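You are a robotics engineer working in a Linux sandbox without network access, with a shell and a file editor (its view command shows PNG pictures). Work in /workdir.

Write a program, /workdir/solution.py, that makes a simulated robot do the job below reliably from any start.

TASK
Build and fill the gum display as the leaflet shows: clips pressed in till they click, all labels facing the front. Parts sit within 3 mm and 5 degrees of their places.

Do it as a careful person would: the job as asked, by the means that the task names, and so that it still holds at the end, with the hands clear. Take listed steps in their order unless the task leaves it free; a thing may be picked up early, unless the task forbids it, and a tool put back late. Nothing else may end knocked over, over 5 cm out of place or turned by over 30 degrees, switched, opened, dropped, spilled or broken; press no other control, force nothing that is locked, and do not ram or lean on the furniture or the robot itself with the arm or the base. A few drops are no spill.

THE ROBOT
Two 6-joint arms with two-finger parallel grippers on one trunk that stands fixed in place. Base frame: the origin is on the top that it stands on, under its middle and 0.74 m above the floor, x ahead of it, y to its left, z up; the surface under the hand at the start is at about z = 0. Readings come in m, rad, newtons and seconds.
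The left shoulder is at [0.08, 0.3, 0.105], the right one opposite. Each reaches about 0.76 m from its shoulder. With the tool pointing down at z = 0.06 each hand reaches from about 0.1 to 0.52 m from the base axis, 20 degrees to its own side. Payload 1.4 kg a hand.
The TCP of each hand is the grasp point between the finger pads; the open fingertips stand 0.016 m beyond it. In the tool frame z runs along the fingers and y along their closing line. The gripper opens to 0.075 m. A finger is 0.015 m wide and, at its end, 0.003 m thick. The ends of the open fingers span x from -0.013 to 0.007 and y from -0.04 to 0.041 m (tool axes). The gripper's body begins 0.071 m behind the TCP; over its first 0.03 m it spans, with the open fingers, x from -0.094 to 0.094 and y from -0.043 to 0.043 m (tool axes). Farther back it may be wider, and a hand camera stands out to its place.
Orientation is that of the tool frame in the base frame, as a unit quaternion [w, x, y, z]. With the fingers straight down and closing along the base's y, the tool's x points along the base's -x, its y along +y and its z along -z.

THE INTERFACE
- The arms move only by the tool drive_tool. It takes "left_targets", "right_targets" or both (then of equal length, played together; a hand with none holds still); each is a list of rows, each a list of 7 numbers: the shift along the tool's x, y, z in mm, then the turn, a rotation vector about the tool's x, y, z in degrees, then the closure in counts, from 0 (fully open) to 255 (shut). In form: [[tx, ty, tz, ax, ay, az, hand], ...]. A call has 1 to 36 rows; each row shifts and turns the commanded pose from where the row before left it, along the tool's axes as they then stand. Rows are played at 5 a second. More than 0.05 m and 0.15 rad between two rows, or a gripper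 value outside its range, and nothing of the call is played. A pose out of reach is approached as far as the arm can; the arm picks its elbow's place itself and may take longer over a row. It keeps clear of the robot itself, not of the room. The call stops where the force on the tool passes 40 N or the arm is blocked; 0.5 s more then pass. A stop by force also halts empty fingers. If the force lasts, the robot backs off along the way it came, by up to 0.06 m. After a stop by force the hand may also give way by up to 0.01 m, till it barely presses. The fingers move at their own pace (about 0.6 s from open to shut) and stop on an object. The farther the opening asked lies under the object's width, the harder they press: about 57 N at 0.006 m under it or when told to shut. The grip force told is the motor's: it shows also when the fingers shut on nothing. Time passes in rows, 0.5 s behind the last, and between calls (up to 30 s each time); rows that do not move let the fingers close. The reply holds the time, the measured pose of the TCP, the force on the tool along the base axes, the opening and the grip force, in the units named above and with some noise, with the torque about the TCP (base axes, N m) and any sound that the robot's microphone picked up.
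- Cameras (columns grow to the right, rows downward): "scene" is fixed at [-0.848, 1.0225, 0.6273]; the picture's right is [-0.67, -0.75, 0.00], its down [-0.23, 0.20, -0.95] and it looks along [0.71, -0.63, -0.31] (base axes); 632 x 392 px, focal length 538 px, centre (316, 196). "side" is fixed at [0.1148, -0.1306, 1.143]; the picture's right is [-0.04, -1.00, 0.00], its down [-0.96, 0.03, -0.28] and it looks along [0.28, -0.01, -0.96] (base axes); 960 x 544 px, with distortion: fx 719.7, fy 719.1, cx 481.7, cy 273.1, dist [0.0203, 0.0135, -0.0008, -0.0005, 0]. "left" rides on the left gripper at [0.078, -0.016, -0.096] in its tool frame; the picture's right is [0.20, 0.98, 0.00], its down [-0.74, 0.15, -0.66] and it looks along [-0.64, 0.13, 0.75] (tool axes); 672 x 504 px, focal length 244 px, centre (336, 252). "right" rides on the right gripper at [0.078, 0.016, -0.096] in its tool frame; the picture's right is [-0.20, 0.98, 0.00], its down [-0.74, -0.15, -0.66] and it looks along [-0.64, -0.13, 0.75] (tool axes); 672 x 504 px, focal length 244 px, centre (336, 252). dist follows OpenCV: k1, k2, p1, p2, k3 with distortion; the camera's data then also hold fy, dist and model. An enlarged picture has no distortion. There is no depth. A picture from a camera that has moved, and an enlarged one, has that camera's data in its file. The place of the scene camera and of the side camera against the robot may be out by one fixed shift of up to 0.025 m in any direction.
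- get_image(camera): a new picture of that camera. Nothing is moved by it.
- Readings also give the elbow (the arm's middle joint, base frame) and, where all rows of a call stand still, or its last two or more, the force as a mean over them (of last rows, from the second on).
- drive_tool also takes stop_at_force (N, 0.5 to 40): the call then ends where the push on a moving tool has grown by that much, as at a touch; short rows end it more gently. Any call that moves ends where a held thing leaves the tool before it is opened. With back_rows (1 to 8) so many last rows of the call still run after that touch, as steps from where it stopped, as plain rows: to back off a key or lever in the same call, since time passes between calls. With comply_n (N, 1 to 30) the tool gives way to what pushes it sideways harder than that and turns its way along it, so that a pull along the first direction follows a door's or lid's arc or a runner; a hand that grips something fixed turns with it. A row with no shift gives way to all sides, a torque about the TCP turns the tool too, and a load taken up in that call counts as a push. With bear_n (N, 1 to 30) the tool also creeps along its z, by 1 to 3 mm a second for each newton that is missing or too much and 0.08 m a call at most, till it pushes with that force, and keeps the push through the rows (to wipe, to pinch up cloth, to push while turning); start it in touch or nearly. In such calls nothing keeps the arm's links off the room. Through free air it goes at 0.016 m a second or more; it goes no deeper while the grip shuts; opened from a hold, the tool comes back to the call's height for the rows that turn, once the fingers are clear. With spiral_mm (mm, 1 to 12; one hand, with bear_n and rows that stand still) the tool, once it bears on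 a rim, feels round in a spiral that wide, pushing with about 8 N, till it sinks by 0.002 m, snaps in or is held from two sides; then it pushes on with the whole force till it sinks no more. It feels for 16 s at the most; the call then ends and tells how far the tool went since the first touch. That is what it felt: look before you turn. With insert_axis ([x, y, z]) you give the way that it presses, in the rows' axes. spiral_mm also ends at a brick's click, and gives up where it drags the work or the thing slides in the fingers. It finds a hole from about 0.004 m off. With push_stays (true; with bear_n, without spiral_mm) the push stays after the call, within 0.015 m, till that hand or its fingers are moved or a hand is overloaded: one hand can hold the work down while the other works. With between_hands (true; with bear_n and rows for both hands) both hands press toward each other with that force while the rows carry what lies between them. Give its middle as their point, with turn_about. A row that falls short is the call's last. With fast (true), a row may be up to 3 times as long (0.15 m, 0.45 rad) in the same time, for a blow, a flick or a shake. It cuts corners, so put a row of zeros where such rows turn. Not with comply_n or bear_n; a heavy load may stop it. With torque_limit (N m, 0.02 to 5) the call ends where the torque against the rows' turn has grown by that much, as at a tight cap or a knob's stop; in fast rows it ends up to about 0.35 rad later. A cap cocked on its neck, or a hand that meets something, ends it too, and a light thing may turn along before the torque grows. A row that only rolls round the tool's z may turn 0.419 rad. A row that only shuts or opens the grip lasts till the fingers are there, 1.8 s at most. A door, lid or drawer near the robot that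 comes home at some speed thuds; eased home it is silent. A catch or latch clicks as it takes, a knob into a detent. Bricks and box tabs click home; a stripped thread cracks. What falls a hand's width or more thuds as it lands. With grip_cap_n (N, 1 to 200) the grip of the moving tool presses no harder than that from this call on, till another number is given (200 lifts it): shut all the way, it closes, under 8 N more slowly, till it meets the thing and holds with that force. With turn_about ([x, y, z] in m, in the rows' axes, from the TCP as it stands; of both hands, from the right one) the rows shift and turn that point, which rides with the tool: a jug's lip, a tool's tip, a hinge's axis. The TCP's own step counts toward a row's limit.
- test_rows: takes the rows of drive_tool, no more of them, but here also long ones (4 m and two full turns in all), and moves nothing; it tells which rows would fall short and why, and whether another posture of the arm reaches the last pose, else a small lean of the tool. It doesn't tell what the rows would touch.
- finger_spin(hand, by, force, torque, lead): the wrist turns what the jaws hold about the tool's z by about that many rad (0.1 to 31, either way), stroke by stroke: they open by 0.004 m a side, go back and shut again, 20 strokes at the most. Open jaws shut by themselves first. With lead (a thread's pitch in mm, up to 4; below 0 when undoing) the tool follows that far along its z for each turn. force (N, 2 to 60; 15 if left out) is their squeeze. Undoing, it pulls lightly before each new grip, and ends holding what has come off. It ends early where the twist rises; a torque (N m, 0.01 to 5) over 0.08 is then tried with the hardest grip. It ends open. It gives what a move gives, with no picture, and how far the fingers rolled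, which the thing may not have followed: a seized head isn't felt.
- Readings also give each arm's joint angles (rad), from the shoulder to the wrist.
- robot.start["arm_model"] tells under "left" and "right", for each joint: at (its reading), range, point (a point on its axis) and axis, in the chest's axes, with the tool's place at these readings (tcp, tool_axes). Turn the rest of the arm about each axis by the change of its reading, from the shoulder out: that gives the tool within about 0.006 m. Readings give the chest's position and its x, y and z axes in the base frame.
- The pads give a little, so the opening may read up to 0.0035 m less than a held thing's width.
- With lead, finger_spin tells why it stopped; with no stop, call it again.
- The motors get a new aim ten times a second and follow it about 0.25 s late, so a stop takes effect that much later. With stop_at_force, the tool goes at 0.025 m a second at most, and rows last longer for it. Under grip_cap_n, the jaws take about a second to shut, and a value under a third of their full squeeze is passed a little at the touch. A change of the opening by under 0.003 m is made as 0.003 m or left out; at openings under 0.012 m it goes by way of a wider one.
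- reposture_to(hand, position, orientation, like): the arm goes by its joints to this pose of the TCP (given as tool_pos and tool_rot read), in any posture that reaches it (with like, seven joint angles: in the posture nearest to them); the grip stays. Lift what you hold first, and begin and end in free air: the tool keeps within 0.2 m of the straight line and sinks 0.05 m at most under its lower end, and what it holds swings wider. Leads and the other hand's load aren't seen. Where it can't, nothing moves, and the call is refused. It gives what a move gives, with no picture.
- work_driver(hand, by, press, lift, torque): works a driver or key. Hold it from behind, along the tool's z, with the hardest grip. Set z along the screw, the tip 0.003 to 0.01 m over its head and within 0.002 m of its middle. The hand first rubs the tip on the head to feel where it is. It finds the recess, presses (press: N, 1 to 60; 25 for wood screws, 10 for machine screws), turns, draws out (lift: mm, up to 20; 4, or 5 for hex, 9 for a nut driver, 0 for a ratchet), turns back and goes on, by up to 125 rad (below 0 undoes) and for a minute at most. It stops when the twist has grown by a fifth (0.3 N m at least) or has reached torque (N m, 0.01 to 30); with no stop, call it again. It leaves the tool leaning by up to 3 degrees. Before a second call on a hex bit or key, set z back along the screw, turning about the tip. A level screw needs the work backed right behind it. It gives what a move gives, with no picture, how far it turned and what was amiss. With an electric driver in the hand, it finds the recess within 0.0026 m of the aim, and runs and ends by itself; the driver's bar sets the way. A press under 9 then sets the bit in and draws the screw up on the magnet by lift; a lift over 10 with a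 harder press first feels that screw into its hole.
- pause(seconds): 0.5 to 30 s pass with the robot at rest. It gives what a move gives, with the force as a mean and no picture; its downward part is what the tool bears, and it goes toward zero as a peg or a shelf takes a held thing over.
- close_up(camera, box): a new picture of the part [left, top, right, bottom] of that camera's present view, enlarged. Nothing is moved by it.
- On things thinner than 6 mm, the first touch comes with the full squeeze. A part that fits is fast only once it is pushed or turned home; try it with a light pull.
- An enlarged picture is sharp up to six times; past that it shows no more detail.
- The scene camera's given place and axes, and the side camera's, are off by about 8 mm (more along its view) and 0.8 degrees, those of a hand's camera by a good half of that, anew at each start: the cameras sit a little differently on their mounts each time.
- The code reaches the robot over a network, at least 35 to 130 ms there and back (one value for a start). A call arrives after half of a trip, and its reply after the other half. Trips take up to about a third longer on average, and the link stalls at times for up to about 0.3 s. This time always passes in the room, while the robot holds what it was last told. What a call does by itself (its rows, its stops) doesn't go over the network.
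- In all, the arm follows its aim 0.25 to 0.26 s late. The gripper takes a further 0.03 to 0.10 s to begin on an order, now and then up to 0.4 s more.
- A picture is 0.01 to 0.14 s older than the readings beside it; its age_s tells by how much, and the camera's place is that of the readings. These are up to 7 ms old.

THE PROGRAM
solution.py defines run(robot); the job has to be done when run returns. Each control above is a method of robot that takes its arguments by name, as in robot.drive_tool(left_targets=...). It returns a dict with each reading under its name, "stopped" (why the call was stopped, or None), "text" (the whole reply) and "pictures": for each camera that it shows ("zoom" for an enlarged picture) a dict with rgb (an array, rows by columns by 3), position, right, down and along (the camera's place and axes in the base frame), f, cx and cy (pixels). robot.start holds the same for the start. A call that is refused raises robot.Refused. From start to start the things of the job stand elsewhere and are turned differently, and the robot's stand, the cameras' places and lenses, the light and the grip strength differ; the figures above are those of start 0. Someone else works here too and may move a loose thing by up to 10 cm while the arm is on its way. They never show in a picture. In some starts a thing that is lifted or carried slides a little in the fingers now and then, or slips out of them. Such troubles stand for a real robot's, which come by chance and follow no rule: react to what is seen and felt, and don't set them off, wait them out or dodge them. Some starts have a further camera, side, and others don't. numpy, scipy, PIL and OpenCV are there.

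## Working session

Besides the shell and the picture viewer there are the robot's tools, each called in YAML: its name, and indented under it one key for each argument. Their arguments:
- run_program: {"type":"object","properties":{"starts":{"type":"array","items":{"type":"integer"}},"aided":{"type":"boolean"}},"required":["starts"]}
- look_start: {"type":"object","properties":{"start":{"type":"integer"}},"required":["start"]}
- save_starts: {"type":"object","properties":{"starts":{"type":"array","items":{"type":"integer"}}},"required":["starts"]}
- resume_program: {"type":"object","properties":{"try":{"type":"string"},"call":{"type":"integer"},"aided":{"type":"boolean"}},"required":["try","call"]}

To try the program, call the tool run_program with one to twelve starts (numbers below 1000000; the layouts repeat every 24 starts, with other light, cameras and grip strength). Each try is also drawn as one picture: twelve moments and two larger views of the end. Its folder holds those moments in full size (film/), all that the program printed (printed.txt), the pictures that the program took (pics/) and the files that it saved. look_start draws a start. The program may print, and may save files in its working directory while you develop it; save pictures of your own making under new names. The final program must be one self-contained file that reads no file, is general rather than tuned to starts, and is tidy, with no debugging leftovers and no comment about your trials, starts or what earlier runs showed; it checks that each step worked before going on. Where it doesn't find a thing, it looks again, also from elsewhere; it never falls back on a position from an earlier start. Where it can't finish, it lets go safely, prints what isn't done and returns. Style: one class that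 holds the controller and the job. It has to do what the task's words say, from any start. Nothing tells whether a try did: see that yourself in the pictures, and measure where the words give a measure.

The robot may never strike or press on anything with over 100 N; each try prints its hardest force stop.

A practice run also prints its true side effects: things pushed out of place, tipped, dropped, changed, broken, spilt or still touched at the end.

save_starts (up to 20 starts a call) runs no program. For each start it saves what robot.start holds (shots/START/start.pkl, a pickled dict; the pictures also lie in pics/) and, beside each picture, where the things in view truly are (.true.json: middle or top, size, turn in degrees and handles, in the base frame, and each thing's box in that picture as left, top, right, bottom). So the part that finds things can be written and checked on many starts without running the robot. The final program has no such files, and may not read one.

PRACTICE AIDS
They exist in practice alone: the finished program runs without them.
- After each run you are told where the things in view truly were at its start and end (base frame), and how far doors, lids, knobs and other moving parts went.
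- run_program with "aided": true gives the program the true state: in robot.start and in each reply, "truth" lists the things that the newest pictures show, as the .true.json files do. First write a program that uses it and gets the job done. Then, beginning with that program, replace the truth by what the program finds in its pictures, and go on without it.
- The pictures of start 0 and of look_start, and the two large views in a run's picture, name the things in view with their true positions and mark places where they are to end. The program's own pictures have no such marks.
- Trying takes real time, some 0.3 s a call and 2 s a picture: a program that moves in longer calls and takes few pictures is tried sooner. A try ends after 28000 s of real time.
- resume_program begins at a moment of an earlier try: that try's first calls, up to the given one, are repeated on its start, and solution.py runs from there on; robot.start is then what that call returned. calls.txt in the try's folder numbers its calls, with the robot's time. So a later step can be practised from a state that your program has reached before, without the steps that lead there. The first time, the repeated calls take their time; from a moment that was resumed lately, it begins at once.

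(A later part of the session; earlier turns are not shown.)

```bash
cd /workdir && cat src/e_space.py src/f_grips.py src/h_plan.py
```

```text
# ---------------------------------------------------------------- free space

def obstacle(T, corners):
    """The box, or the cylinder if they are many, that holds these corners at pose T."""
    if len(corners) == 8:
        own = pose(unit(corners[[4, 2, 1]] - corners[0]).T)
        T, corners = T @ own, apply(inv(own), corners)
    low, high = corners.min(0), corners.max(0)
    half = (high - low) / 2
    radius = half[0] * (len(corners) > 60)
    centre, extent = apply(T, low + half), abs(T[:3, :3]) @ half
    return Record(axes=T[:3, :3], centre=centre, half=half - [radius, radius, 0], radius=radius,
                  low=centre - extent, high=centre + extent)


def obstacles_of(things):
    return [obstacle(thing.pose, solid) for thing in things for solid in thing.kind.shape.solids]


def clearance(points, radii, obstacles, balls=None, enough=0.03):
    """For each set of spheres, its least distance to the obstacles and to further spheres."""
    flat, radii = points.reshape(-1, 3), np.broadcast_to(radii, points.shape[:-1]).ravel()
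    least = np.full(len(flat), enough)
    low, high = flat.T - (radii + enough), flat.T + (radii + enough)
    lowest, highest = low.min(1, initial=9), high.max(1, initial=-9)

    def within(a, b):
        if (a > highest).any() or (b < lowest).any():
            return []
        near = np.flatnonzero((low[2] < b[2]) & (low[1] < b[1]) & (high[1] > a[1]))
        return near[(low[0, near] < b[0]) & (high[0, near] > a[0])]

    for thing in obstacles:
        near = within(thing.low, thing.high)
        if len(near):
            x, y, z = (abs((flat[near] - thing.centre) @ thing.axes) - thing.half).T
            out = np.hypot(x.clip(0), y.clip(0)) + np.maximum(x, y).clip(max=0) - thing.radius
            out = np.hypot(out.clip(0), z.clip(0)) + np.maximum(out, z).clip(max=0)
            least[near] = np.minimum(least[near], out - radii[near])
    for group in np.array_split(balls, len(balls) // 12 + 1) if balls is not None else ():
        near = within((group[:, :3] - group[:, 3:]).min(0), (group[:, :3] + group[:, 3:]).max(0))
        if len(near):
            least[near] = np.minimum(least[near], (cdist(flat[near], group[:, :3]) - group[:, 3]).min(1) - radii[near])
    return least.reshape(points.shape[:-1]).min(-1)


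def chain(a, b, radius, count):
    return np.c_[np.linspace(a, b, count), np.full(count, radius)] * MM


def finger_balls():
    rows, sections = [], np.array(FINGER_SECTIONS)[::-1].T
    for z in (14.2, 10.5, 6, 1, -5, -12, -20, -30, -41, -53):
        x0, x1, inner, outer = (np.interp(z, sections[0], column) for column in sections[1:5])
        r = (outer - inner) / 2
        count = round((x0 - x1 - 1.5 * r) / max(4.5, 1.9 * r)) + 1
        rows.append(chain([x0 - 0.8 * r, inner + r, z], [x1 + 0.8 * r, inner + r, z], r, count))
    return np.concatenate(rows)


FINGER_BALLS = finger_balls()
HAND_BALLS = np.concatenate([chain([-2, y, -75], [-85, y, -75], 17, 5) for y in (-33, -11, 11, 33)]
                            + [chain([87, -15, -106], [87, 15, -106], 21, 3), chain([60, 0, -114], [0, 0, -120], 20, 3),
                               chain([-78, 0, -100], [-44, 0, -110], 26, 2), chain([-44, 0, -112], [-44, 0, -140], 36, 2)])
LINK_BALLS = (chain([0, 0, 140], [0, 0, 264], 50, 3), chain([30, 0, 50], [245, 0, 60], 46, 6),
              chain([-25, 0, -74], [25, 0, -74], 44, 2))
ROBOT_SOLIDS = [(turn(1, -12 * DEG, -0.01 * X), lathe([(30, 0), (30, 900)]) * MM),
                (shift(-0.02 * X), lathe([(54, 0), (54, 80)]) * MM)]
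ROBOT_SOLIDS += [(shift(arm_root(hand)[:3, 3] * [1, 1, 0]), solid * MM) for hand in SIDE
                 for solid in (slab(76, 204, 0, 22), lathe([(50, 0), (50, 140)]))]
FIXTURES = [obstacle(*solid) for solid in ROBOT_SOLIDS]
JOINT_LEVERS = np.array([0.45, 0.45, 0.4, 0.26, 0.2, 0.13])
ROOM = 0.022
GRIP_PLAY = 0.018
RELEASE_PLAY = 0.011


def tool_balls(opening, load=()):
    """Spheres (x, y, z, radius) that stand for the gripper and the points of its load."""
    finger = FINGER_BALLS + [0, opening / 2, 0, 0]
    return np.r_[finger, finger * [1, -1, 1, 1], HAND_BALLS, np.c_[np.reshape(load, (-1, 3)), np.zeros(len(load))]]


def placed(T, balls):
    return np.c_[apply(T, balls[:, :3]), balls[:, 3]]


def arm_balls(root, q, tool):
    return np.concatenate([placed(T, balls) for T, balls in zip(links(root, q), (*LINK_BALLS, tool))])


def link_solids(root, q):
    """Convex solids round the upper arm, the forearm and the wrist."""
    ball = unit(block(*[(-1, 0, 1)] * 3))
    return [apply(T, np.concatenate([b[:3] + b[3] * ball for b in balls] + [0.04 * ball]))
            for T, balls in zip(links(root, q), LINK_BALLS)]


def room(space, q):
    """The free distance round an arm in each of these postures."""
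    groups = (*LINK_BALLS, space.tool)
    frames = links(space.root, q)
    points = np.concatenate([apply(T, balls[:, :3]) for T, balls in zip(frames, groups)], 1)
    radii = np.concatenate(groups)[:, 3]
    free = np.minimum(clearance(points, radii, space.obstacles, space.other), (points[..., 2] - radii).min(1) - space.floor)
    outer = space.tool[norm(space.tool[:, :3] + WRIST_TO_TCP) > 0.11][::3]
    for T, balls in zip(frames, LINK_BALLS[:2]):
        local, axis = apply(inv(T) @ frames[3], outer[:, :3]) - balls[0, :3], balls[-1, :3] - balls[0, :3]
        apart = norm(local - (local @ axis / dot(axis, axis)).clip(0, 1)[..., None] * axis)
        free = np.minimum(free, 2 * ((apart - outer[:, 3]).min(1) - balls[0, 3]))
    return free


def stride(a, b):
    return norm((a - b) * JOINT_LEVERS)


def raised(space, q, height):
    """The posture with the TCP that much higher, tilted where the joints' limits ask for it."""
    goal, weights = shift(height * Z) @ forward(space.root, q), np.repeat([1, 0.04], 3)
    free = np.ones(6)
    for _ in range(8):
        J = jacobian(space.root, q) * weights[:, None] * free
        q = q + np.linalg.solve(J.T @ J + 2e-4 * np.eye(6), J.T @ (gap(goal, forward(space.root, q)) * weights)).clip(-0.3, 0.3)
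        free = free * ((q > space.low) & (q < space.high))
        q = q.clip(space.low, space.high)
    return q


def find_path(space, start, goal, rng, growth=0.15):
    """Postures between which the arm can go straight in joint space, or None."""
    ends = room(space, np.array([start, goal])) - 2 * MM

    def passable(a, b):
        q = np.linspace(a, b, int(stride(a, b) / 0.012) + 2)
        wanted = np.minimum(ends[0] + growth * stride(q, start), ends[1] + growth * stride(q, goal)).clip(max=ROOM)
        return all((room(space, q[k::3]) >= wanted[k::3]).all() for k in range(min(3, len(q))))

    if passable(start, goal):
        return [start, goal]
    trees = [[[start]], [[goal]]]
    for tree, height in product(trees, (0.03, 0.03, 0.04, 0.05, 0.07, 0.08)):
        above_it = raised(space, tree[-1][-1], height)
        if passable(tree[-1][-1], above_it):
            tree.append(tree[-1] + [above_it])
    pairs = sorted(product(*trees), key=lambda pair: len(pair[0]) ** 2 + len(pair[1]) ** 2)
    path = next((a + b[::-1] for a, b in pairs if passable(a[-1], b[-1])), None)
    for attempt in range(0 if path else 500):
        tree, other = trees[attempt % 2], trees[1 - attempt % 2]
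        aim = (start + rng.random() * (goal - start) + rng.normal([0, -0.3, -0.1, 0, 0, 0], 0.6)).clip(space.low, space.high)
        branch = min(tree, key=lambda b: stride(b[-1], aim) * rng.uniform(1, 1.5))
        step = branch[-1] + (aim - branch[-1]) * min(1, rng.uniform(0.02, 0.2) / stride(aim, branch[-1]))
        if passable(branch[-1], step):
            tree.append(branch + [step])
            twin = min(other, key=lambda b: stride(b[-1], step) * rng.uniform(1, 1.5))
            if passable(step, twin[-1]):
                path = (tree[-1] + twin[::-1])[::-1 if attempt % 2 else 1]
                break
    if not path:
        return find_path(space, start, goal, rng, growth / 4) if growth > 0.02 else None
    for _ in range(16):
        i, j = np.sort(rng.integers(len(path) - 1, size=2))
        a, b = (path[k] + rng.random() * (path[k + 1] - path[k]) for k in (i, j))
        if i < j and passable(a, b):
            path = path[:i + 1] + [a, b] + path[j + 1:]
    return path


def paced(path, step=0.045):
    """Postures along a path, one for each row of a drive."""
    q = np.concatenate([np.linspace(a, b, int(stride(a, b) / 0.002) + 2) for a, b in zip(path, path[1:])])
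    T = forward(np.eye(4), q)
    moves = gap(T[1:], T[:-1])
    effort = np.max([norm(moves[:, :3]) / step, norm(moves[:, 3:]) / 0.14, abs(np.diff(q, axis=0)).max(1) / 0.2], 0)
    spent = np.r_[0, np.cumsum(effort)]
    marks = np.linspace(0, spent[-1], int(spent[-1]) + 2)[1:]
    return np.stack([np.interp(marks, spent, joint) for joint in q.T], 1)


def viewpoints(arm, target, distances, rng, count=3000):
    """Random postures in which the hand's camera sees a point from above, beyond the fingertips."""
    bearing = np.arctan2(*(target - arm.root[:3, 3])[1::-1])
    pitch, lean, roll, across, down, distance = rng.uniform([-1.7, -1.1, -2, -0.6, -0.6, distances[0]],
                                                            [0.2, 1.1, 2, 0.6, -0.3, distances[1]], (count, 6)).T
    T = turn(2, bearing) @ turn(1, pitch) @ turn(0, lean) @ POINT_DOWN @ turn(2, roll)
    seen = unit(np.c_[across, down, np.ones(count)]) * distance[:, None]
    T[:, :3, 3] = target - (T @ arm.mount @ shift(seen))[:, :3, 3]
    steepness = ((T @ arm.mount)[:, 2, 3] - target[2]) / distance
    q = inverse(arm.root, T)
    keep = (slack(read_joints(arm.errors, q)) > 0.08) & (steepness > 0.6)
    return q[keep], steepness[keep]


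# ---------------------------------------------------------------- the kinds of things, and ways to hold them

def pinches(close, inward, tips, tilts, width, cost, seats=False, depth=0.0):
    """Tool poses in a part's frame that close along one axis and reach inward to the given points (mm)."""
    grips = []
    for tip, tilt, across in product(tips, tilts, (close, -close)):
        along = rot(close * tilt * DEG) @ inward
        corner = 0 if depth else 5.85 * abs(np.sin(tilt * DEG))
        T = pose(np.c_[np.cross(across, along), across, along], (tip - corner * inward) * MM)
        grips.append(Record(pose=T @ shift([0.85 * MM, 0, depth * MM - FINGER_TIP]), width=width * MM,
                            cost=cost + 0.5 * (tilt / 45) ** 2, seats=seats))
    return grips


def fan(limit, step=15):
    return np.arange(-limit, limit + 1, step)


def strip_grips(places, end):
    """By the blade, to seat a divider or the rail; by the flange of its foot, to lift one that lies."""
    grips = pinches(Y, -Z, [(0, 0, 9)], fan(50, 10), 2.6, 0, True)
    grips += pinches(Y, -Z, [(x, 0, 9) for x in (-12, 12)], fan(50, 10), 2.6, 0.2, True)
    grips += pinches(Y, -Z, [(x, 0, 9) for x in (-end, end)], fan(60, 20), 2.6, 0.3)
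    for side in (1, -1):
        grips += pinches(Z, -side * Y, [(x, side * 2, 2.4) for x in places], fan(45), FOOT_HEIGHT, 0.5)
    return grips


def ticket_grips():
    grips = pinches(Y, -Z, [(0, 0.9, 9)], fan(50, 10), 3.4, 0, True)
    grips += pinches(Y, -Z, [(x, 0.9, 14) for x in (-8, 8)], fan(50, 10), 3.4, 0.2, True)
    for side in (1, -1):
        grips += pinches(X, -side * Y, [(0, -3 * side, 4)], fan(45), 48, 0.3)
        grips += pinches(Z, -side * Y, [(x, 0.9 + side * 2.4, 2.4) for x in (-12, 12)], fan(45), FOOT_HEIGHT, 1.0)
        grips += pinches(Y, side * X, [(0, 0.9, 20)], fan(30), 3.4, 0.5)
    return grips


def pusher_grips():
    grips = pinches(Y, -Z, [(0, -10.8, 27)], fan(30, 10), 2.4, 0, True)
    grips += pinches(Y, -Z, [(0, -10.8, 38)], fan(60, 10), 2.4, 0.3, True, 10)
    for side in (1, -1):
        grips += pinches(X, -side * Y, [(0, -6 * side, 3)], fan(45), 30, 0.3)
        grips += pinches(Y, side * X, [(6 * side, -10.8, 42)], fan(30), 2.4, 0.5)
    return grips


def pot_grips():
    return [grip for close in radial(np.arange(0, 180, 15) * DEG)
            for grip in pinches(close, -Z, [(0, 0, 68)], fan(105), 45, 0, True, 7)]


def sign_grips():
    grips = pinches(Y, -Z, [(x, 0, 143) for x in (-25, 0, 25)], fan(60), 3.8, 0, True, 10)
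    for side in (1, -1):
        grips += pinches(Y, unit(side * X - Z), [(-70 * side, 0, 140)], fan(45), 3.8, 1.0, True, 10)
        grips += pinches(X, side * Y, [(x, 2 * side, 108) for x in POST_X], fan(45), 10, 1.0)
    return grips


def fitting(grips, shape):
    """The grips in which only the pads touch a shape, each with the way back that frees the fingers from it."""
    part, backs = [obstacle(np.eye(4), solid) for solid in shape.solids], np.arange(0, 0.09, 0.004)
    for grip in grips:
        shut, held = tool_balls(0), placed(grip.pose, tool_balls(grip.width + 2 * MM))
        free = clearance(apply(grip.pose @ shift(-np.outer(backs, Z)), shut[:, :3]), shut[:, 3], part)
        back = backs[free < 0.002].max(initial=0) + 0.022
        if back < 0.072 and clearance(held[:, :3], held[:, 3], part) > 0:
            yield Record(**vars(grip), back=shift(-back * Z))


def make_kind(name, shape, colour, grips=(), rests=None, twin=False, step=7.5):
    """A kind of thing; a twin looks and serves the same when it is turned by half a turn."""
    stances, poses = [], []
    for rest in rests or rest_poses(shape):
        upright = rest[2, 2] > 0.99
        if upright or not twin or rest[2, 1] > 0.5:
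            stances.append(rest)
            poses += list(turn(2, np.arange(0, 180 if twin and upright else 360, step) * DEG) @ rest)
    points = shape.edges[::len(shape.edges) // 90 + 1, :3]
    grips = list(fitting(grips, shape))
    return Record(name=name, shape=shape, colour=colour, grips=grips, stances=np.array(stances), rests=np.array(poses),
                  twins=turn(2, np.pi * np.arange(1 + twin)), points=points, stations=None)


def make_kinds():
    def fixture(name, shape, colour):
        return make_kind(name, shape, colour, rests=[shift(-shape.centre * [1, 1, 0])], twin=True)

    leaflet, pot, ticket, sign, holder = leaflet_shape(), pot_shape(), ticket_shape(), sign_shape(), slab(170, 34, 0, 34)
    lying = turn(0, np.pi / 2, [0, pot.centre[2], POT_RADIUS * MM])
    kinds = [make_kind("leaflet", leaflet, "other", rests=[turn(2, np.pi) @ shift(-leaflet.centre * Y)], twin=True),
             fixture("carton", make_shape([slab(190, 130, 0, 100)], step=8), "brown"),
             fixture("holder", make_shape([holder], step=5), "brown"),
             fixture("full holder", make_shape([holder], [solid / MM for solid in sign.solids[1:]], step=5), "brown"),
             fixture("base", base_shape(), "grey"),
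             make_kind("divider", divider_shape(), "white", strip_grips((-45, -25, 0, 25, 45), 40), twin=True),
             make_kind("rail", rail_shape(), "teal", strip_grips((-60, -30, 0, 30, 60), 50), twin=True),
             make_kind("pusher", pusher_shape(), "black", pusher_grips(), step=15),
             make_kind("sign", sign, "pale teal", sign_grips())]
    for flavour in LANE_X:
        kinds += [make_kind(flavour + " ticket", ticket, flavour, ticket_grips(), step=15),
                  make_kind(flavour + " pot", pot, flavour, pot_grips(), [np.eye(4), lying], True, 15)]
    return {kind.name: kind for kind in kinds}


def make_places(kinds):
    """Where each part goes on the base, in the leaflet's order; depth is how far it sinks into its hole."""
    def place(name, x, y, z=BASE_TOP - POCKET_DEPTH, depth=POCKET_DEPTH, yaw=0.0):
        return Record(kind=kinds[name], pose=turn(2, yaw, np.array([x, y, z]) * MM), depth=depth * MM,
                      clips=z < BASE_TOP, thing=None, clicked=False)

    places = [place("divider", x, DIVIDER_Y, yaw=np.pi / 2) for x in DIVIDER_X]
    places += [place("pusher", x, PUSHER_Y) for x in LANE_X.values()]
    places += [place("rail", 0, RAIL_Y)]
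    places += [place(flavour + " ticket", x, TICKET_Y) for flavour, x in LANE_X.items()]
    places += [place(flavour + " pot", x, y, BASE_TOP, 0) for y in POT_Y for flavour, x in LANE_X.items()]
    return places + [place("sign", 0, SOCKET_Y, BASE_TOP, SOCKET_TOP - BASE_TOP)]


def centre_of(thing):
    return apply(thing.pose, thing.kind.shape.centre)


def corners_of(thing):
    return apply(thing.pose, thing.kind.shape.corners)


# ---------------------------------------------------------------- choosing grips

LIFT = shift(0.035 * Z)
ENTRY = np.array([0, -0.008, 0.045])
PRESS_FORCES = (14, 22, 28, 32, 35)
HANDOVER_COST = 2.0
SET_DOWN_COST = 3.0


def reach_costs(arm, *tools):
    """Costs that grow as the arm nears its limits in any of the given tool poses; infinite beyond them."""
    least = np.ones(tools[0].shape[:-2])
    for T in tools:
        left = least > 0.03
        least[left] = np.minimum(least[left], slack(inverse(arm.root, T[left]) - arm.errors[:6] * ERROR_SPREAD[:6]))
    return np.where(least > 0.03, 0.06 / least.clip(0.03), np.inf)


def make_stations(kind, arms, rng):
    """Poses on the table and in the air at which a part can change grips, with what each grip costs there.

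    The columns are the grips of the left hand, then those of the right hand.
    """
    is_pot, count = kind.name.endswith("pot"), len(kind.grips)
    balls = np.array([placed(grip.pose, tool_balls(grip.width + GRIP_PLAY)) for grip in kind.grips])
    stance = rng.integers(1 if is_pot else len(kind.stances), size=2500)
    table = turn(2, rng.uniform(0, 2 * np.pi, 2500), rng.uniform([0.12, -0.45, 0], [0.5, 0.45, 0], (2500, 3)))
    table = table @ kind.stances[stance]
    air = pose(Rotation.from_quat(rng.standard_normal((4000, 4))).as_matrix(),
               rng.uniform([0.2, -0.12, 0.09], [0.42, 0.12, 0.22], (4000, 3))) @ shift(-kind.shape.centre)
    table_costs, air_costs = (np.full((len(poses), 2 * count), np.inf, np.float32) for poses in (table, air))
    for k, (arm, (grip, hand)) in enumerate(product(arms, zip(kind.grips, balls))):
        usable = ((apply(kind.stances, hand[:, :3])[..., 2] - hand[:, 3]).min(1) > 0.001)[stance]
        if kind.name != "sign":
            tools = table[usable] @ grip.pose
            table_costs[usable, k] = reach_costs(arm, tools, LIFT @ tools, tools @ grip.back)
        if not is_pot:
            tools = air @ grip.pose
            air_costs[:, k] = reach_costs(arm, tools, tools @ grip.back @ shift(-0.015 * Z))
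            air_costs[:, k] += 2 * tools[:, 2, 3] + 2 * (tools[:, 2, 2] + 0.5).clip(0)

    ways = stacked(kind.grips, "pose")[:, :3, 2]
    pairs = np.full((2 * count, 2 * count), np.inf, np.float32)
    for k, left in enumerate(air_costs.T[:count]):
        both = (left[left < 9, None] + air_costs[left < 9, count:]).min(0, initial=np.inf)
        apart = np.flatnonzero((both < 9) & (ways @ ways[k] < 0.5))
        if len(apart):
            free = clearance(balls[apart, :, :3], balls[apart, :, 3], [], balls[k], 0.02)
            pairs[k, count + apart] = pairs[count + apart, k] = both[apart] + crowding(free - 0.003) + HANDOVER_COST
    return Record(table=table, table_costs=table_costs, air=air, air_costs=air_costs, pair_costs=pairs)


def crowding(free):
    return np.where(free > 0.001, 0.008 / free.clip(0.001), np.inf)


def cheapest_chain(start, finish, holding, table, pairs):
    """The cheapest way from a first grip to a last, as (grip, table station or None) steps, and its cost."""
    to_go, choices = finish + holding, []
    for _ in range(3):
        resting, passing = table + to_go, pairs + to_go
        putting = table + resting.min(1)[:, None] + SET_DOWN_COST
        options = np.array([finish, passing.min(1), putting.min(0)])
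        choices.append((options.argmin(0), passing.argmin(1), putting.argmin(0), resting.argmin(1)))
        to_go = options.min(0) + holding
    grip, steps = np.argmin(start + to_go), []
    for option, taker, station, picker in choices[::-1]:
        if option[grip] == 0:
            break
        steps.append((grip, station[grip] if option[grip] == 2 else None))
        grip = picker[station[grip]] if option[grip] == 2 else taker[grip]
    return steps + [(grip, None)], np.min(start + to_go)
```

```bash
cd /workdir && sed -n 1,330p src/i_job.py
```

```text
# ---------------------------------------------------------------- the controller and the job

PICTURE = np.array([672, 504])
SURVEY = ((1.7, 0.6, -1.9, -0.35), (1.2, 0.5, -1.9, 0.7), (0.7, 0.6, -1.9), (0, 0.6, -1.9), (-0.8, 0.5, -1.9),
          (-0.9, -0.6, 1.9), (-0.1, -0.6, 1.9, 0.3), (0.5, -0.6, 1.9))
WORKSPACE = np.array([0.38, 0, 0]), (0.42, 0.9)
DITHER = np.outer([1, -0.8, 0.6, -0.4, 0], [0.5, 0.8, -0.8, 0.8, 0.6, 0.6]) * DEG
GOOD_FIT = 0.55


def high_posture(hand, yaw, lean, roll, stretch=0.0):
    """A posture well above everything on the table; the right arm mirrors the left."""
    return np.array([yaw * SIDE[hand], stretch - 0.2, 1.5 - 1.2 * stretch, 1.45, lean * SIDE[hand], roll * SIDE[hand]])


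class DisplayBuilder:
    """Finds the parts with the hand cameras and sets them into the display's base.

    Poses are true ones, in the base frame; an arm's q and aim are joint angles as its motors read them.
    A step that does not work out raises RuntimeError.
    """

    def __init__(self, robot):
        self.robot = robot
        self.rng = np.random.default_rng(0)
        self.kinds = make_kinds()
        self.places = make_places(self.kinds)
        self.things = []
        self.base = None
        self.arms = {hand: Record(hand=hand, errors=np.zeros(ERROR_COUNT), root=arm_root(hand), mount=nominal_mount(hand),
                                  table=None, load=None, grip=None, asked_opening=FULL_OPENING, trim=np.zeros(6),
                                  adrift=True)
                     for hand in SIDE}
        self.read(robot.start)
        for arm in self.arms.values():
            arm.aim = arm.q

    # ------------------------------------------------------------ moving

    def read(self, reply):
        for hand, arm in self.arms.items():
            arm.joints, arm.opening = reply[hand + "_joint angles"], reply[hand + "_opening"]
            q = (np.delete(arm.joints, 2) - [0, 0, 0, 0, np.pi / 2, 0]) * np.where([1, 0, 0, 0, 1, 1], -SIDE[hand], 1)
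            rounding = reply[hand + "_tool_pos"] - forward(arm_root(hand), q)[:3, 3]
            arm.q = q + np.linalg.pinv(jacobian(arm_root(hand), q)[:3]) @ rounding
            if arm.load:
                arm.load.pose = self.tool(arm) @ inv(arm.grip.pose)

    def tool(self, arm):
        return forward(arm.root, true_joints(arm.errors, arm.q))

    def drive(self, arm, postures):
        """Plays a row for each posture; returns whether a click was heard."""
        clicked = False
        for chunk in np.array_split(postures, (len(postures) + 35) // 36):
            T = forward(arm_root(arm.hand), np.r_[[arm.aim], chunk])
            steps = inv(T[:-1]) @ T[1:]
            closure = 255 * np.clip(1 - arm.asked_opening / FULL_OPENING, 0, 1)
            rows = np.c_[steps[:, :3, 3] / MM, rotvec(steps[:, :3, :3]) / DEG, np.full(len(steps), closure)]
            reply = self.robot.drive_tool(**{arm.hand + "_targets": rows.tolist()})
            self.read(reply)
            clicked |= "snap" in str(reply.get("heard"))
            arm.aim = chunk[-1]
            if reply["stopped"]:
                arm.aim, arm.trim, arm.adrift = arm.q, np.zeros(6), True
                if not clicked:
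                    raise RuntimeError(f"the {arm.hand} arm was stopped: {reply['stopped']}")
        return clicked

    def set_opening(self, arm, opening):
        arm.asked_opening = opening
        self.drive(arm, arm.aim[None])

    def space(self, arm, opening, ignored=(), load=(), other=None):
        offset = arm.errors[:6] * ERROR_SPREAD[:6]
        things = [thing for thing in self.things if not any(thing is item for item in ignored)]
        return Record(root=arm.root, tool=tool_balls(opening, load), obstacles=FIXTURES + obstacles_of(things),
                      other=other, floor=0.0, low=JOINT_LOW + offset + 0.02, high=JOINT_HIGH + offset - 0.02)

    def present_space(self, arm):
        other = self.arms[OTHER[arm.hand]]
        load = apply(inv(arm.grip.pose), arm.load.kind.points) if arm.load else ()
        return self.space(arm, max(arm.opening, arm.asked_opening), [arm.load], load,
                          arm_balls(other.root, true_joints(other.errors, other.q), tool_balls(other.opening)))

    def posture(self, arm, T):
        """The readings at which the tool has these poses."""
        q = read_joints(arm.errors, inverse(arm.root, T))
        if (slack(q) < -0.01).any():
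            raise RuntimeError(f"the {arm.hand} arm cannot reach")
        return q.clip(JOINT_LOW, JOINT_HIGH)

    def travel(self, arm, q):
        """Goes to a posture by a way that keeps clear of everything known."""
        path = find_path(self.present_space(arm), *true_joints(arm.errors, np.array([arm.q, q])), self.rng)
        if not path:
            raise RuntimeError(f"no free way for the {arm.hand} arm")
        arm.trim = np.zeros(6)
        self.drive(arm, paced([arm.aim, *read_joints(arm.errors, np.array(path[1:]))]))

    def slide(self, arm, T, gain=0.0, step=0.015):
        """Goes straight to a pose; the gain is the share of the arm's present lag that is made up for."""
        arm.trim = arm.trim + gain * (arm.aim - arm.trim - arm.q) if gain else np.zeros(6)
        start = self.tool(arm)
        way = gap(T, start)
        poses = nudge(start, np.linspace(0 * way, way, int(norm(way[:3]) / 0.012) + 2)[1:])
        path = (self.posture(arm, poses) + arm.trim).clip(JOINT_LOW, JOINT_HIGH)
        self.drive(arm, paced([arm.aim, *path], step))

    def settle(self, arm, T, points, tolerance, tries):
        """Goes to a pose until the given points of the tool are within a tolerance (x, y, z) of their places."""
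        for gain in [1.0] + [0.6] * (tries - 1):
            self.slide(arm, T, gain)
            if norm((apply(self.tool(arm), points) - apply(T, points)) / tolerance).max() < 1:
                break

    def press(self, arm, T, force):
        """Bears down on the held part with the tool at pose T; returns whether it clicked."""
        q = self.posture(arm, T)
        aim = q + arm.trim + force * lean_per_newton(arm.root, q, inv(arm.grip.pose)[:3, 3])
        rows = np.r_[paced([arm.aim, aim], 0.008), aim + DITHER * (force / 15 + 0.5)]
        return self.drive(arm, rows.clip(JOINT_LOW, JOINT_HIGH))

    def park(self, arm):
        """Takes an arm out of the way, and sets its commanded pose anew if a stop has made that unsure."""
        q = high_posture(arm.hand, 1.0, 0, 0)
        if stride(arm.aim, q) > 0.01:
            self.travel(arm, q)
        if arm.adrift:
            T = forward(arm_root(arm.hand), q)
            quaternion = np.roll(Rotation.from_matrix(T[:3, :3]).as_quat(), 1)
            self.read(self.robot.reposture_to(hand=arm.hand, position=T[:3, 3].tolist(),
                                              orientation=quaternion.tolist(), like=arm.joints))
            arm.aim, arm.adrift = q, False

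    def make_way(self, arm):
        self.park(self.arms[OTHER[arm.hand]])

    # ------------------------------------------------------------ seeing

    def look(self, arm, around=None):
        """A picture from the hand's camera, enlarged round the given points if there are any."""
        if around is None:
            picture = self.robot.get_image(camera=arm.hand)["pictures"][arm.hand]
        else:
            pixels = project(arm.lens, apply(inv(self.tool(arm) @ arm.mount), around)).clip(0, PICTURE)
            size = PICTURE * np.clip(((np.ptp(pixels, axis=0) + 50) / PICTURE).max(), 0.2, 1)
            corner = ((pixels.min(0) + pixels.max(0) - size) / 2).clip(0, PICTURE - size)
            picture = self.robot.close_up(camera=arm.hand, box=np.r_[corner, corner + size].tolist())["pictures"]["zoom"]
        axes = Rotation.from_matrix(np.c_[picture["right"], picture["down"], picture["along"]]).as_matrix()
        other = self.arms[OTHER[arm.hand]]
        view = Record(rgb=np.uint8(picture["rgb"]), focal=picture["f"], hand=arm.hand, opening=arm.opening,
                      centre=np.array([picture["cx"], picture["cy"]]) - 0.5, maps={},
                      q=inverse(arm_root(arm.hand), pose(axes, picture["position"]) @ inv(nominal_mount(arm.hand))),
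                      other=(other, other.q, other.opening))
        if around is None:
            arm.lens = Record(focal=view.focal, centre=view.centre)
        return self.placed_view(view)

    def placed_view(self, view):
        """Gives a view its camera's pose and the robot's solids, by what is now known of the arms' errors."""
        arm = self.arms[view.hand]
        view.tool = forward(arm.root, true_joints(arm.errors, view.q))
        view.pose = view.tool @ arm.mount
        view.robot = [apply(*solid) for solid in ROBOT_SOLIDS]
        for each, q, opening in ((arm, view.q, view.opening), view.other):
            q = true_joints(each.errors, q)
            view.robot += link_solids(each.root, q) + [apply(forward(each.root, q), s) for s in gripper_solids(opening)]
        if arm.table is not None:
            view.table = exposed(arm.table, view.rgb)
        return view

    def cover(self, views, but=None):
        """Hides the robot (1) and the known things (2) from the search for silhouettes."""
        solids = [apply(t.pose, solid) for t in self.things if t is not but for solid in t.kind.shape.solids]
        for view in views:
            view.covered = paint(view, view.robot) + 2 * paint(view, solids)

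    def blockers(self, view, thing):
        """Half spaces of the solids that may hide part of a thing in a view."""
        hulls = [half_spaces(solid / MM) for solid in view.robot]
        hulls += [hull @ inv(t.pose) for t in self.things if t is not thing for hull in t.kind.shape.hulls]
        points = apply(thing.pose, thing.kind.points)
        return [hull - [0, 0, 0, 1.5 * MM] for hull in hulls if behind(hull, view.pose[:3, 3], points, 0.02).any()]

    def fit(self, view, thing, prior, guesses=None):
        """The best fit of a thing's edges to a view, begun at its known pose or at each of the guesses."""
        kind, fits, blockers = thing.kind, [], self.blockers(view, thing)
        view = with_edges(view, "dark" if kind.name == "base" else kind.colour)
        for guess in [thing.pose] * 2 if guesses is None else guesses:
            found = search(kind.shape, guess, prior, view, blockers, self.rng)
            if kind.name.endswith("pot"):
                guess, found = [guess, found] @ label_turn(found, view, kind.colour, blockers)
            fits.append(refine(kind.shape, found, guess, 4 * prior, view, blockers))
        return max(fits, key=lambda fit: fit.quality)

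    def measure(self, arm, thing, prior):
        """The pose of a thing that should be in the camera's view, in the tool's frame."""
        view = self.look(arm, corners_of(thing))
        fit = self.fit(view, thing, prior)
        if fit.quality < GOOD_FIT + 0.15:
            fit = max(fit, self.fit(view, thing, 9 * prior, [thing.pose] * 5), key=lambda fit: fit.quality)
        if fit.quality < GOOD_FIT:
            raise RuntimeError(f"the {thing.kind.name} is not where it should be")
        return inv(view.tool) @ fit.pose

    def measure_load(self, arm):
        """Finds how the held part sits in the fingers."""
        arm.grip.pose = inv(self.measure(arm, arm.load, spread([1.5, 0.7, 1.5], [1.5, 3, 1], self.tool(arm)[:3, :3])))
        arm.load.pose = self.tool(arm) @ inv(arm.grip.pose)

    def go_and_see(self, arm, thing, before):
        """Brings the camera to where it has a clear view of a thing, unlike the postures before."""
        centre, radius = centre_of(thing), thing.kind.shape.radius
        q, steepness = viewpoints(arm, centre, (0.19 + 0.6 * radius, 0.27 + 0.8 * radius), self.rng)
        costs = 3 * abs(steepness - 0.82) + stride(q, arm.q)
        if before:
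            costs -= 0.8 * cdist(q, before).min(1)
        q = q[np.argsort(costs)[:400]]
        space = self.present_space(arm)
        space.floor = 0.075
        q = q[room(space, q) > ROOM]
        if not len(q):
            raise RuntimeError(f"the {arm.hand} camera cannot get a view of the {thing.kind.name}")
        sight = np.linspace(centre, (forward(arm.root, q) @ arm.mount)[:, :3, 3], 20, axis=1)
        clear = clearance(sight, 0, self.space(arm, 0, [thing]).obstacles)
        before.append(q[np.argmax(clear > clear.max() - 0.005)])
        self.make_way(arm)
        self.travel(arm, read_joints(arm.errors, before[-1]).clip(JOINT_LOW, JOINT_HIGH))

    def survey(self, wander=0.0):
        """Pictures of the whole table from both hands."""
        views = []
        for arm in self.arms.values():
            self.make_way(arm)
            arm.asked_opening = FULL_OPENING
            for yaw, *rest in SURVEY:
                self.travel(arm, high_posture(arm.hand, yaw + self.rng.uniform(-wander, wander), *rest))
                views.append(self.look(arm))
        return views

    def learn_cameras(self, views):
        """Finds each camera's colour cast from the table, and its seat from the fingers that it sees."""
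        shape, prior = fingers_shape(FULL_OPENING), spread(4, 0.35)
        for arm in self.arms.values():
            own = [view for view in views if view.hand == arm.hand]
            arm.table, fits = table_colour(own), []
            for view in own:
                view = with_edges(self.placed_view(view), "dark")
                view.pose = nominal_mount(arm.hand)
                found = search(shape, np.eye(4), prior, view, [], self.rng)
                fits.append(refine(shape, found, np.eye(4), prior, view, []))
            fits = sorted(fits, key=lambda fit: -fit.quality)[:3]
            arm.fingers = Record(pose=nudge(np.eye(4), gap(stacked(fits, "pose"), np.eye(4)).mean(0)),
                                 root=np.linalg.cholesky(fits[0].covariance + spread(0.3, 0.1)))
            arm.mount = true_mount(arm, arm.errors)

    def find_base(self, views):
        """Finds the base, and the errors of both arms from how it looks to them in many postures."""
        kind, found = self.kinds["base"], []
        self.cover([self.placed_view(view) for view in views])
        for view in views:
            for spot in spots(kind, [view], *WORKSPACE)[:2]:
                scores, poses = match(kind, [view], spot)
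                if scores.max() > 0.35:
                    guess = Record(kind=kind, pose=poses[scores.argmax()])
                    quarters = guess.pose @ turn(2, np.arange(4) * np.pi / 2)
                    found.append((self.fit(view, guess, spread([6, 6, 10], [1.5, 1.5, 3]), quarters), view))
        best = max((fit for fit, _ in found), key=lambda fit: fit.quality, default=None)
        if not best or best.quality < GOOD_FIT:
            raise RuntimeError("the base is not in sight")
        level = turn(2, np.arctan2(best.pose[1, 0], best.pose[0, 0]), best.pose[:3, 3] * [1, 1, 0])
        found = [(fit, view) for fit, view in found if fit.quality > GOOD_FIT and norm(gap(fit.pose, level)) < 0.3]
        sightings = [sighting(view, fit, kind.shape.centre) for fit, view in found
                     if all(fit.quality > other.quality - 0.12 for other, its in found if its.hand == view.hand)]
        self.base = Record(kind=kind, pose=calibrate(self.arms, sightings, level))
        self.find_fixtures(views)
        for arm in self.arms.values():
            before = []
            for _ in range(5):
                self.go_and_see(arm, self.base, before)
                view = self.look(arm, corners_of(self.base))
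                J = jacobian(arm.root, view.q, apply(inv(view.tool), centre_of(self.base)))
                fit = self.fit(view, self.base, J @ J.T * DEG ** 2 + spread(3, 0.3), [self.base.pose] * 3)
                if fit.quality > GOOD_FIT + 0.12:
                    sightings.append(sighting(view, fit, kind.shape.centre))
                    self.base.pose = calibrate(self.arms, sightings, self.base.pose)

    def discover(self, names, views, least):
        """Adds things of the named kinds where their silhouettes fit best, the clearest first."""
        def rated(name, spot):
            scores, poses = match(self.kinds[name], views, spot)
            return Record(name=name, spot=spot, score=scores.max(), pose=poses[scores.argmax()])

        self.cover(views)
        candidates = [rated(name, spot) for name in sorted(set(names))
                      for spot in spots(self.kinds[name], views, *WORKSPACE)[:4 * names.count(name) + 4]]
        while candidates and max(c.score for c in candidates) > least:
            best = max(candidates, key=lambda c: c.score)
            self.things.append(Record(kind=self.kinds[best.name], pose=best.pose))
            names.remove(best.name)
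            self.cover(views)
            reach = 2.5 * self.kinds[best.name].shape.radius
            candidates = [rated(c.name, c.spot) if norm(c.spot - best.spot) < reach else c
                          for c in candidates if c.name in names]

    def polish(self, thing, views, prior):
        """Corrects a thing's place on the table by its edges in the views that show most of it."""
        def shown(view):
            return len(outline(thing.kind.shape, thing.pose, view, self.blockers(view, thing)).points)

        fits = [self.fit(view, thing, prior) for view in sorted(views, key=shown)[-3:]]
        centre = thing.kind.shape.centre
        step = np.median(gap(stacked(fits, "pose"), thing.pose, centre), 0)
        thing.pose = nudge(thing.pose, step * [1, 1, 0, 0, 0, 1], centre)

    def find_fixtures(self, views):
        """Finds the tall things round the base: the leaflet, the cartons, and the sign in its holder."""
        self.things = [self.base]
        self.cover([self.placed_view(view) for view in views])
        beyond = centre_of(self.base) + [(x, y, 0.1) for x in (0.25, 0.4) for y in (-0.15, 0, 0.15)]
        scores, poses = max((match(self.kinds["leaflet"], views, spot) for spot in beyond), key=lambda m: m[0].max())
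        self.things.append(Record(kind=self.kinds["leaflet"], pose=poses[scores.argmax()]))
        self.polish(self.things[-1], views, spread([12, 12, 3], [0.5, 0.5, 3]))
        self.discover(["carton"] * 2, views, 0.25)
        self.discover(["full holder"], views, 0.1)
        if self.things[-1].kind.name != "full holder":
            raise RuntimeError("the sign's holder is not in sight")
        self.things[-1].kind = self.kinds["holder"]
        sign = Record(kind=self.kinds["sign"], pose=self.things[-1].pose @ shift(0.004 * Z))
```

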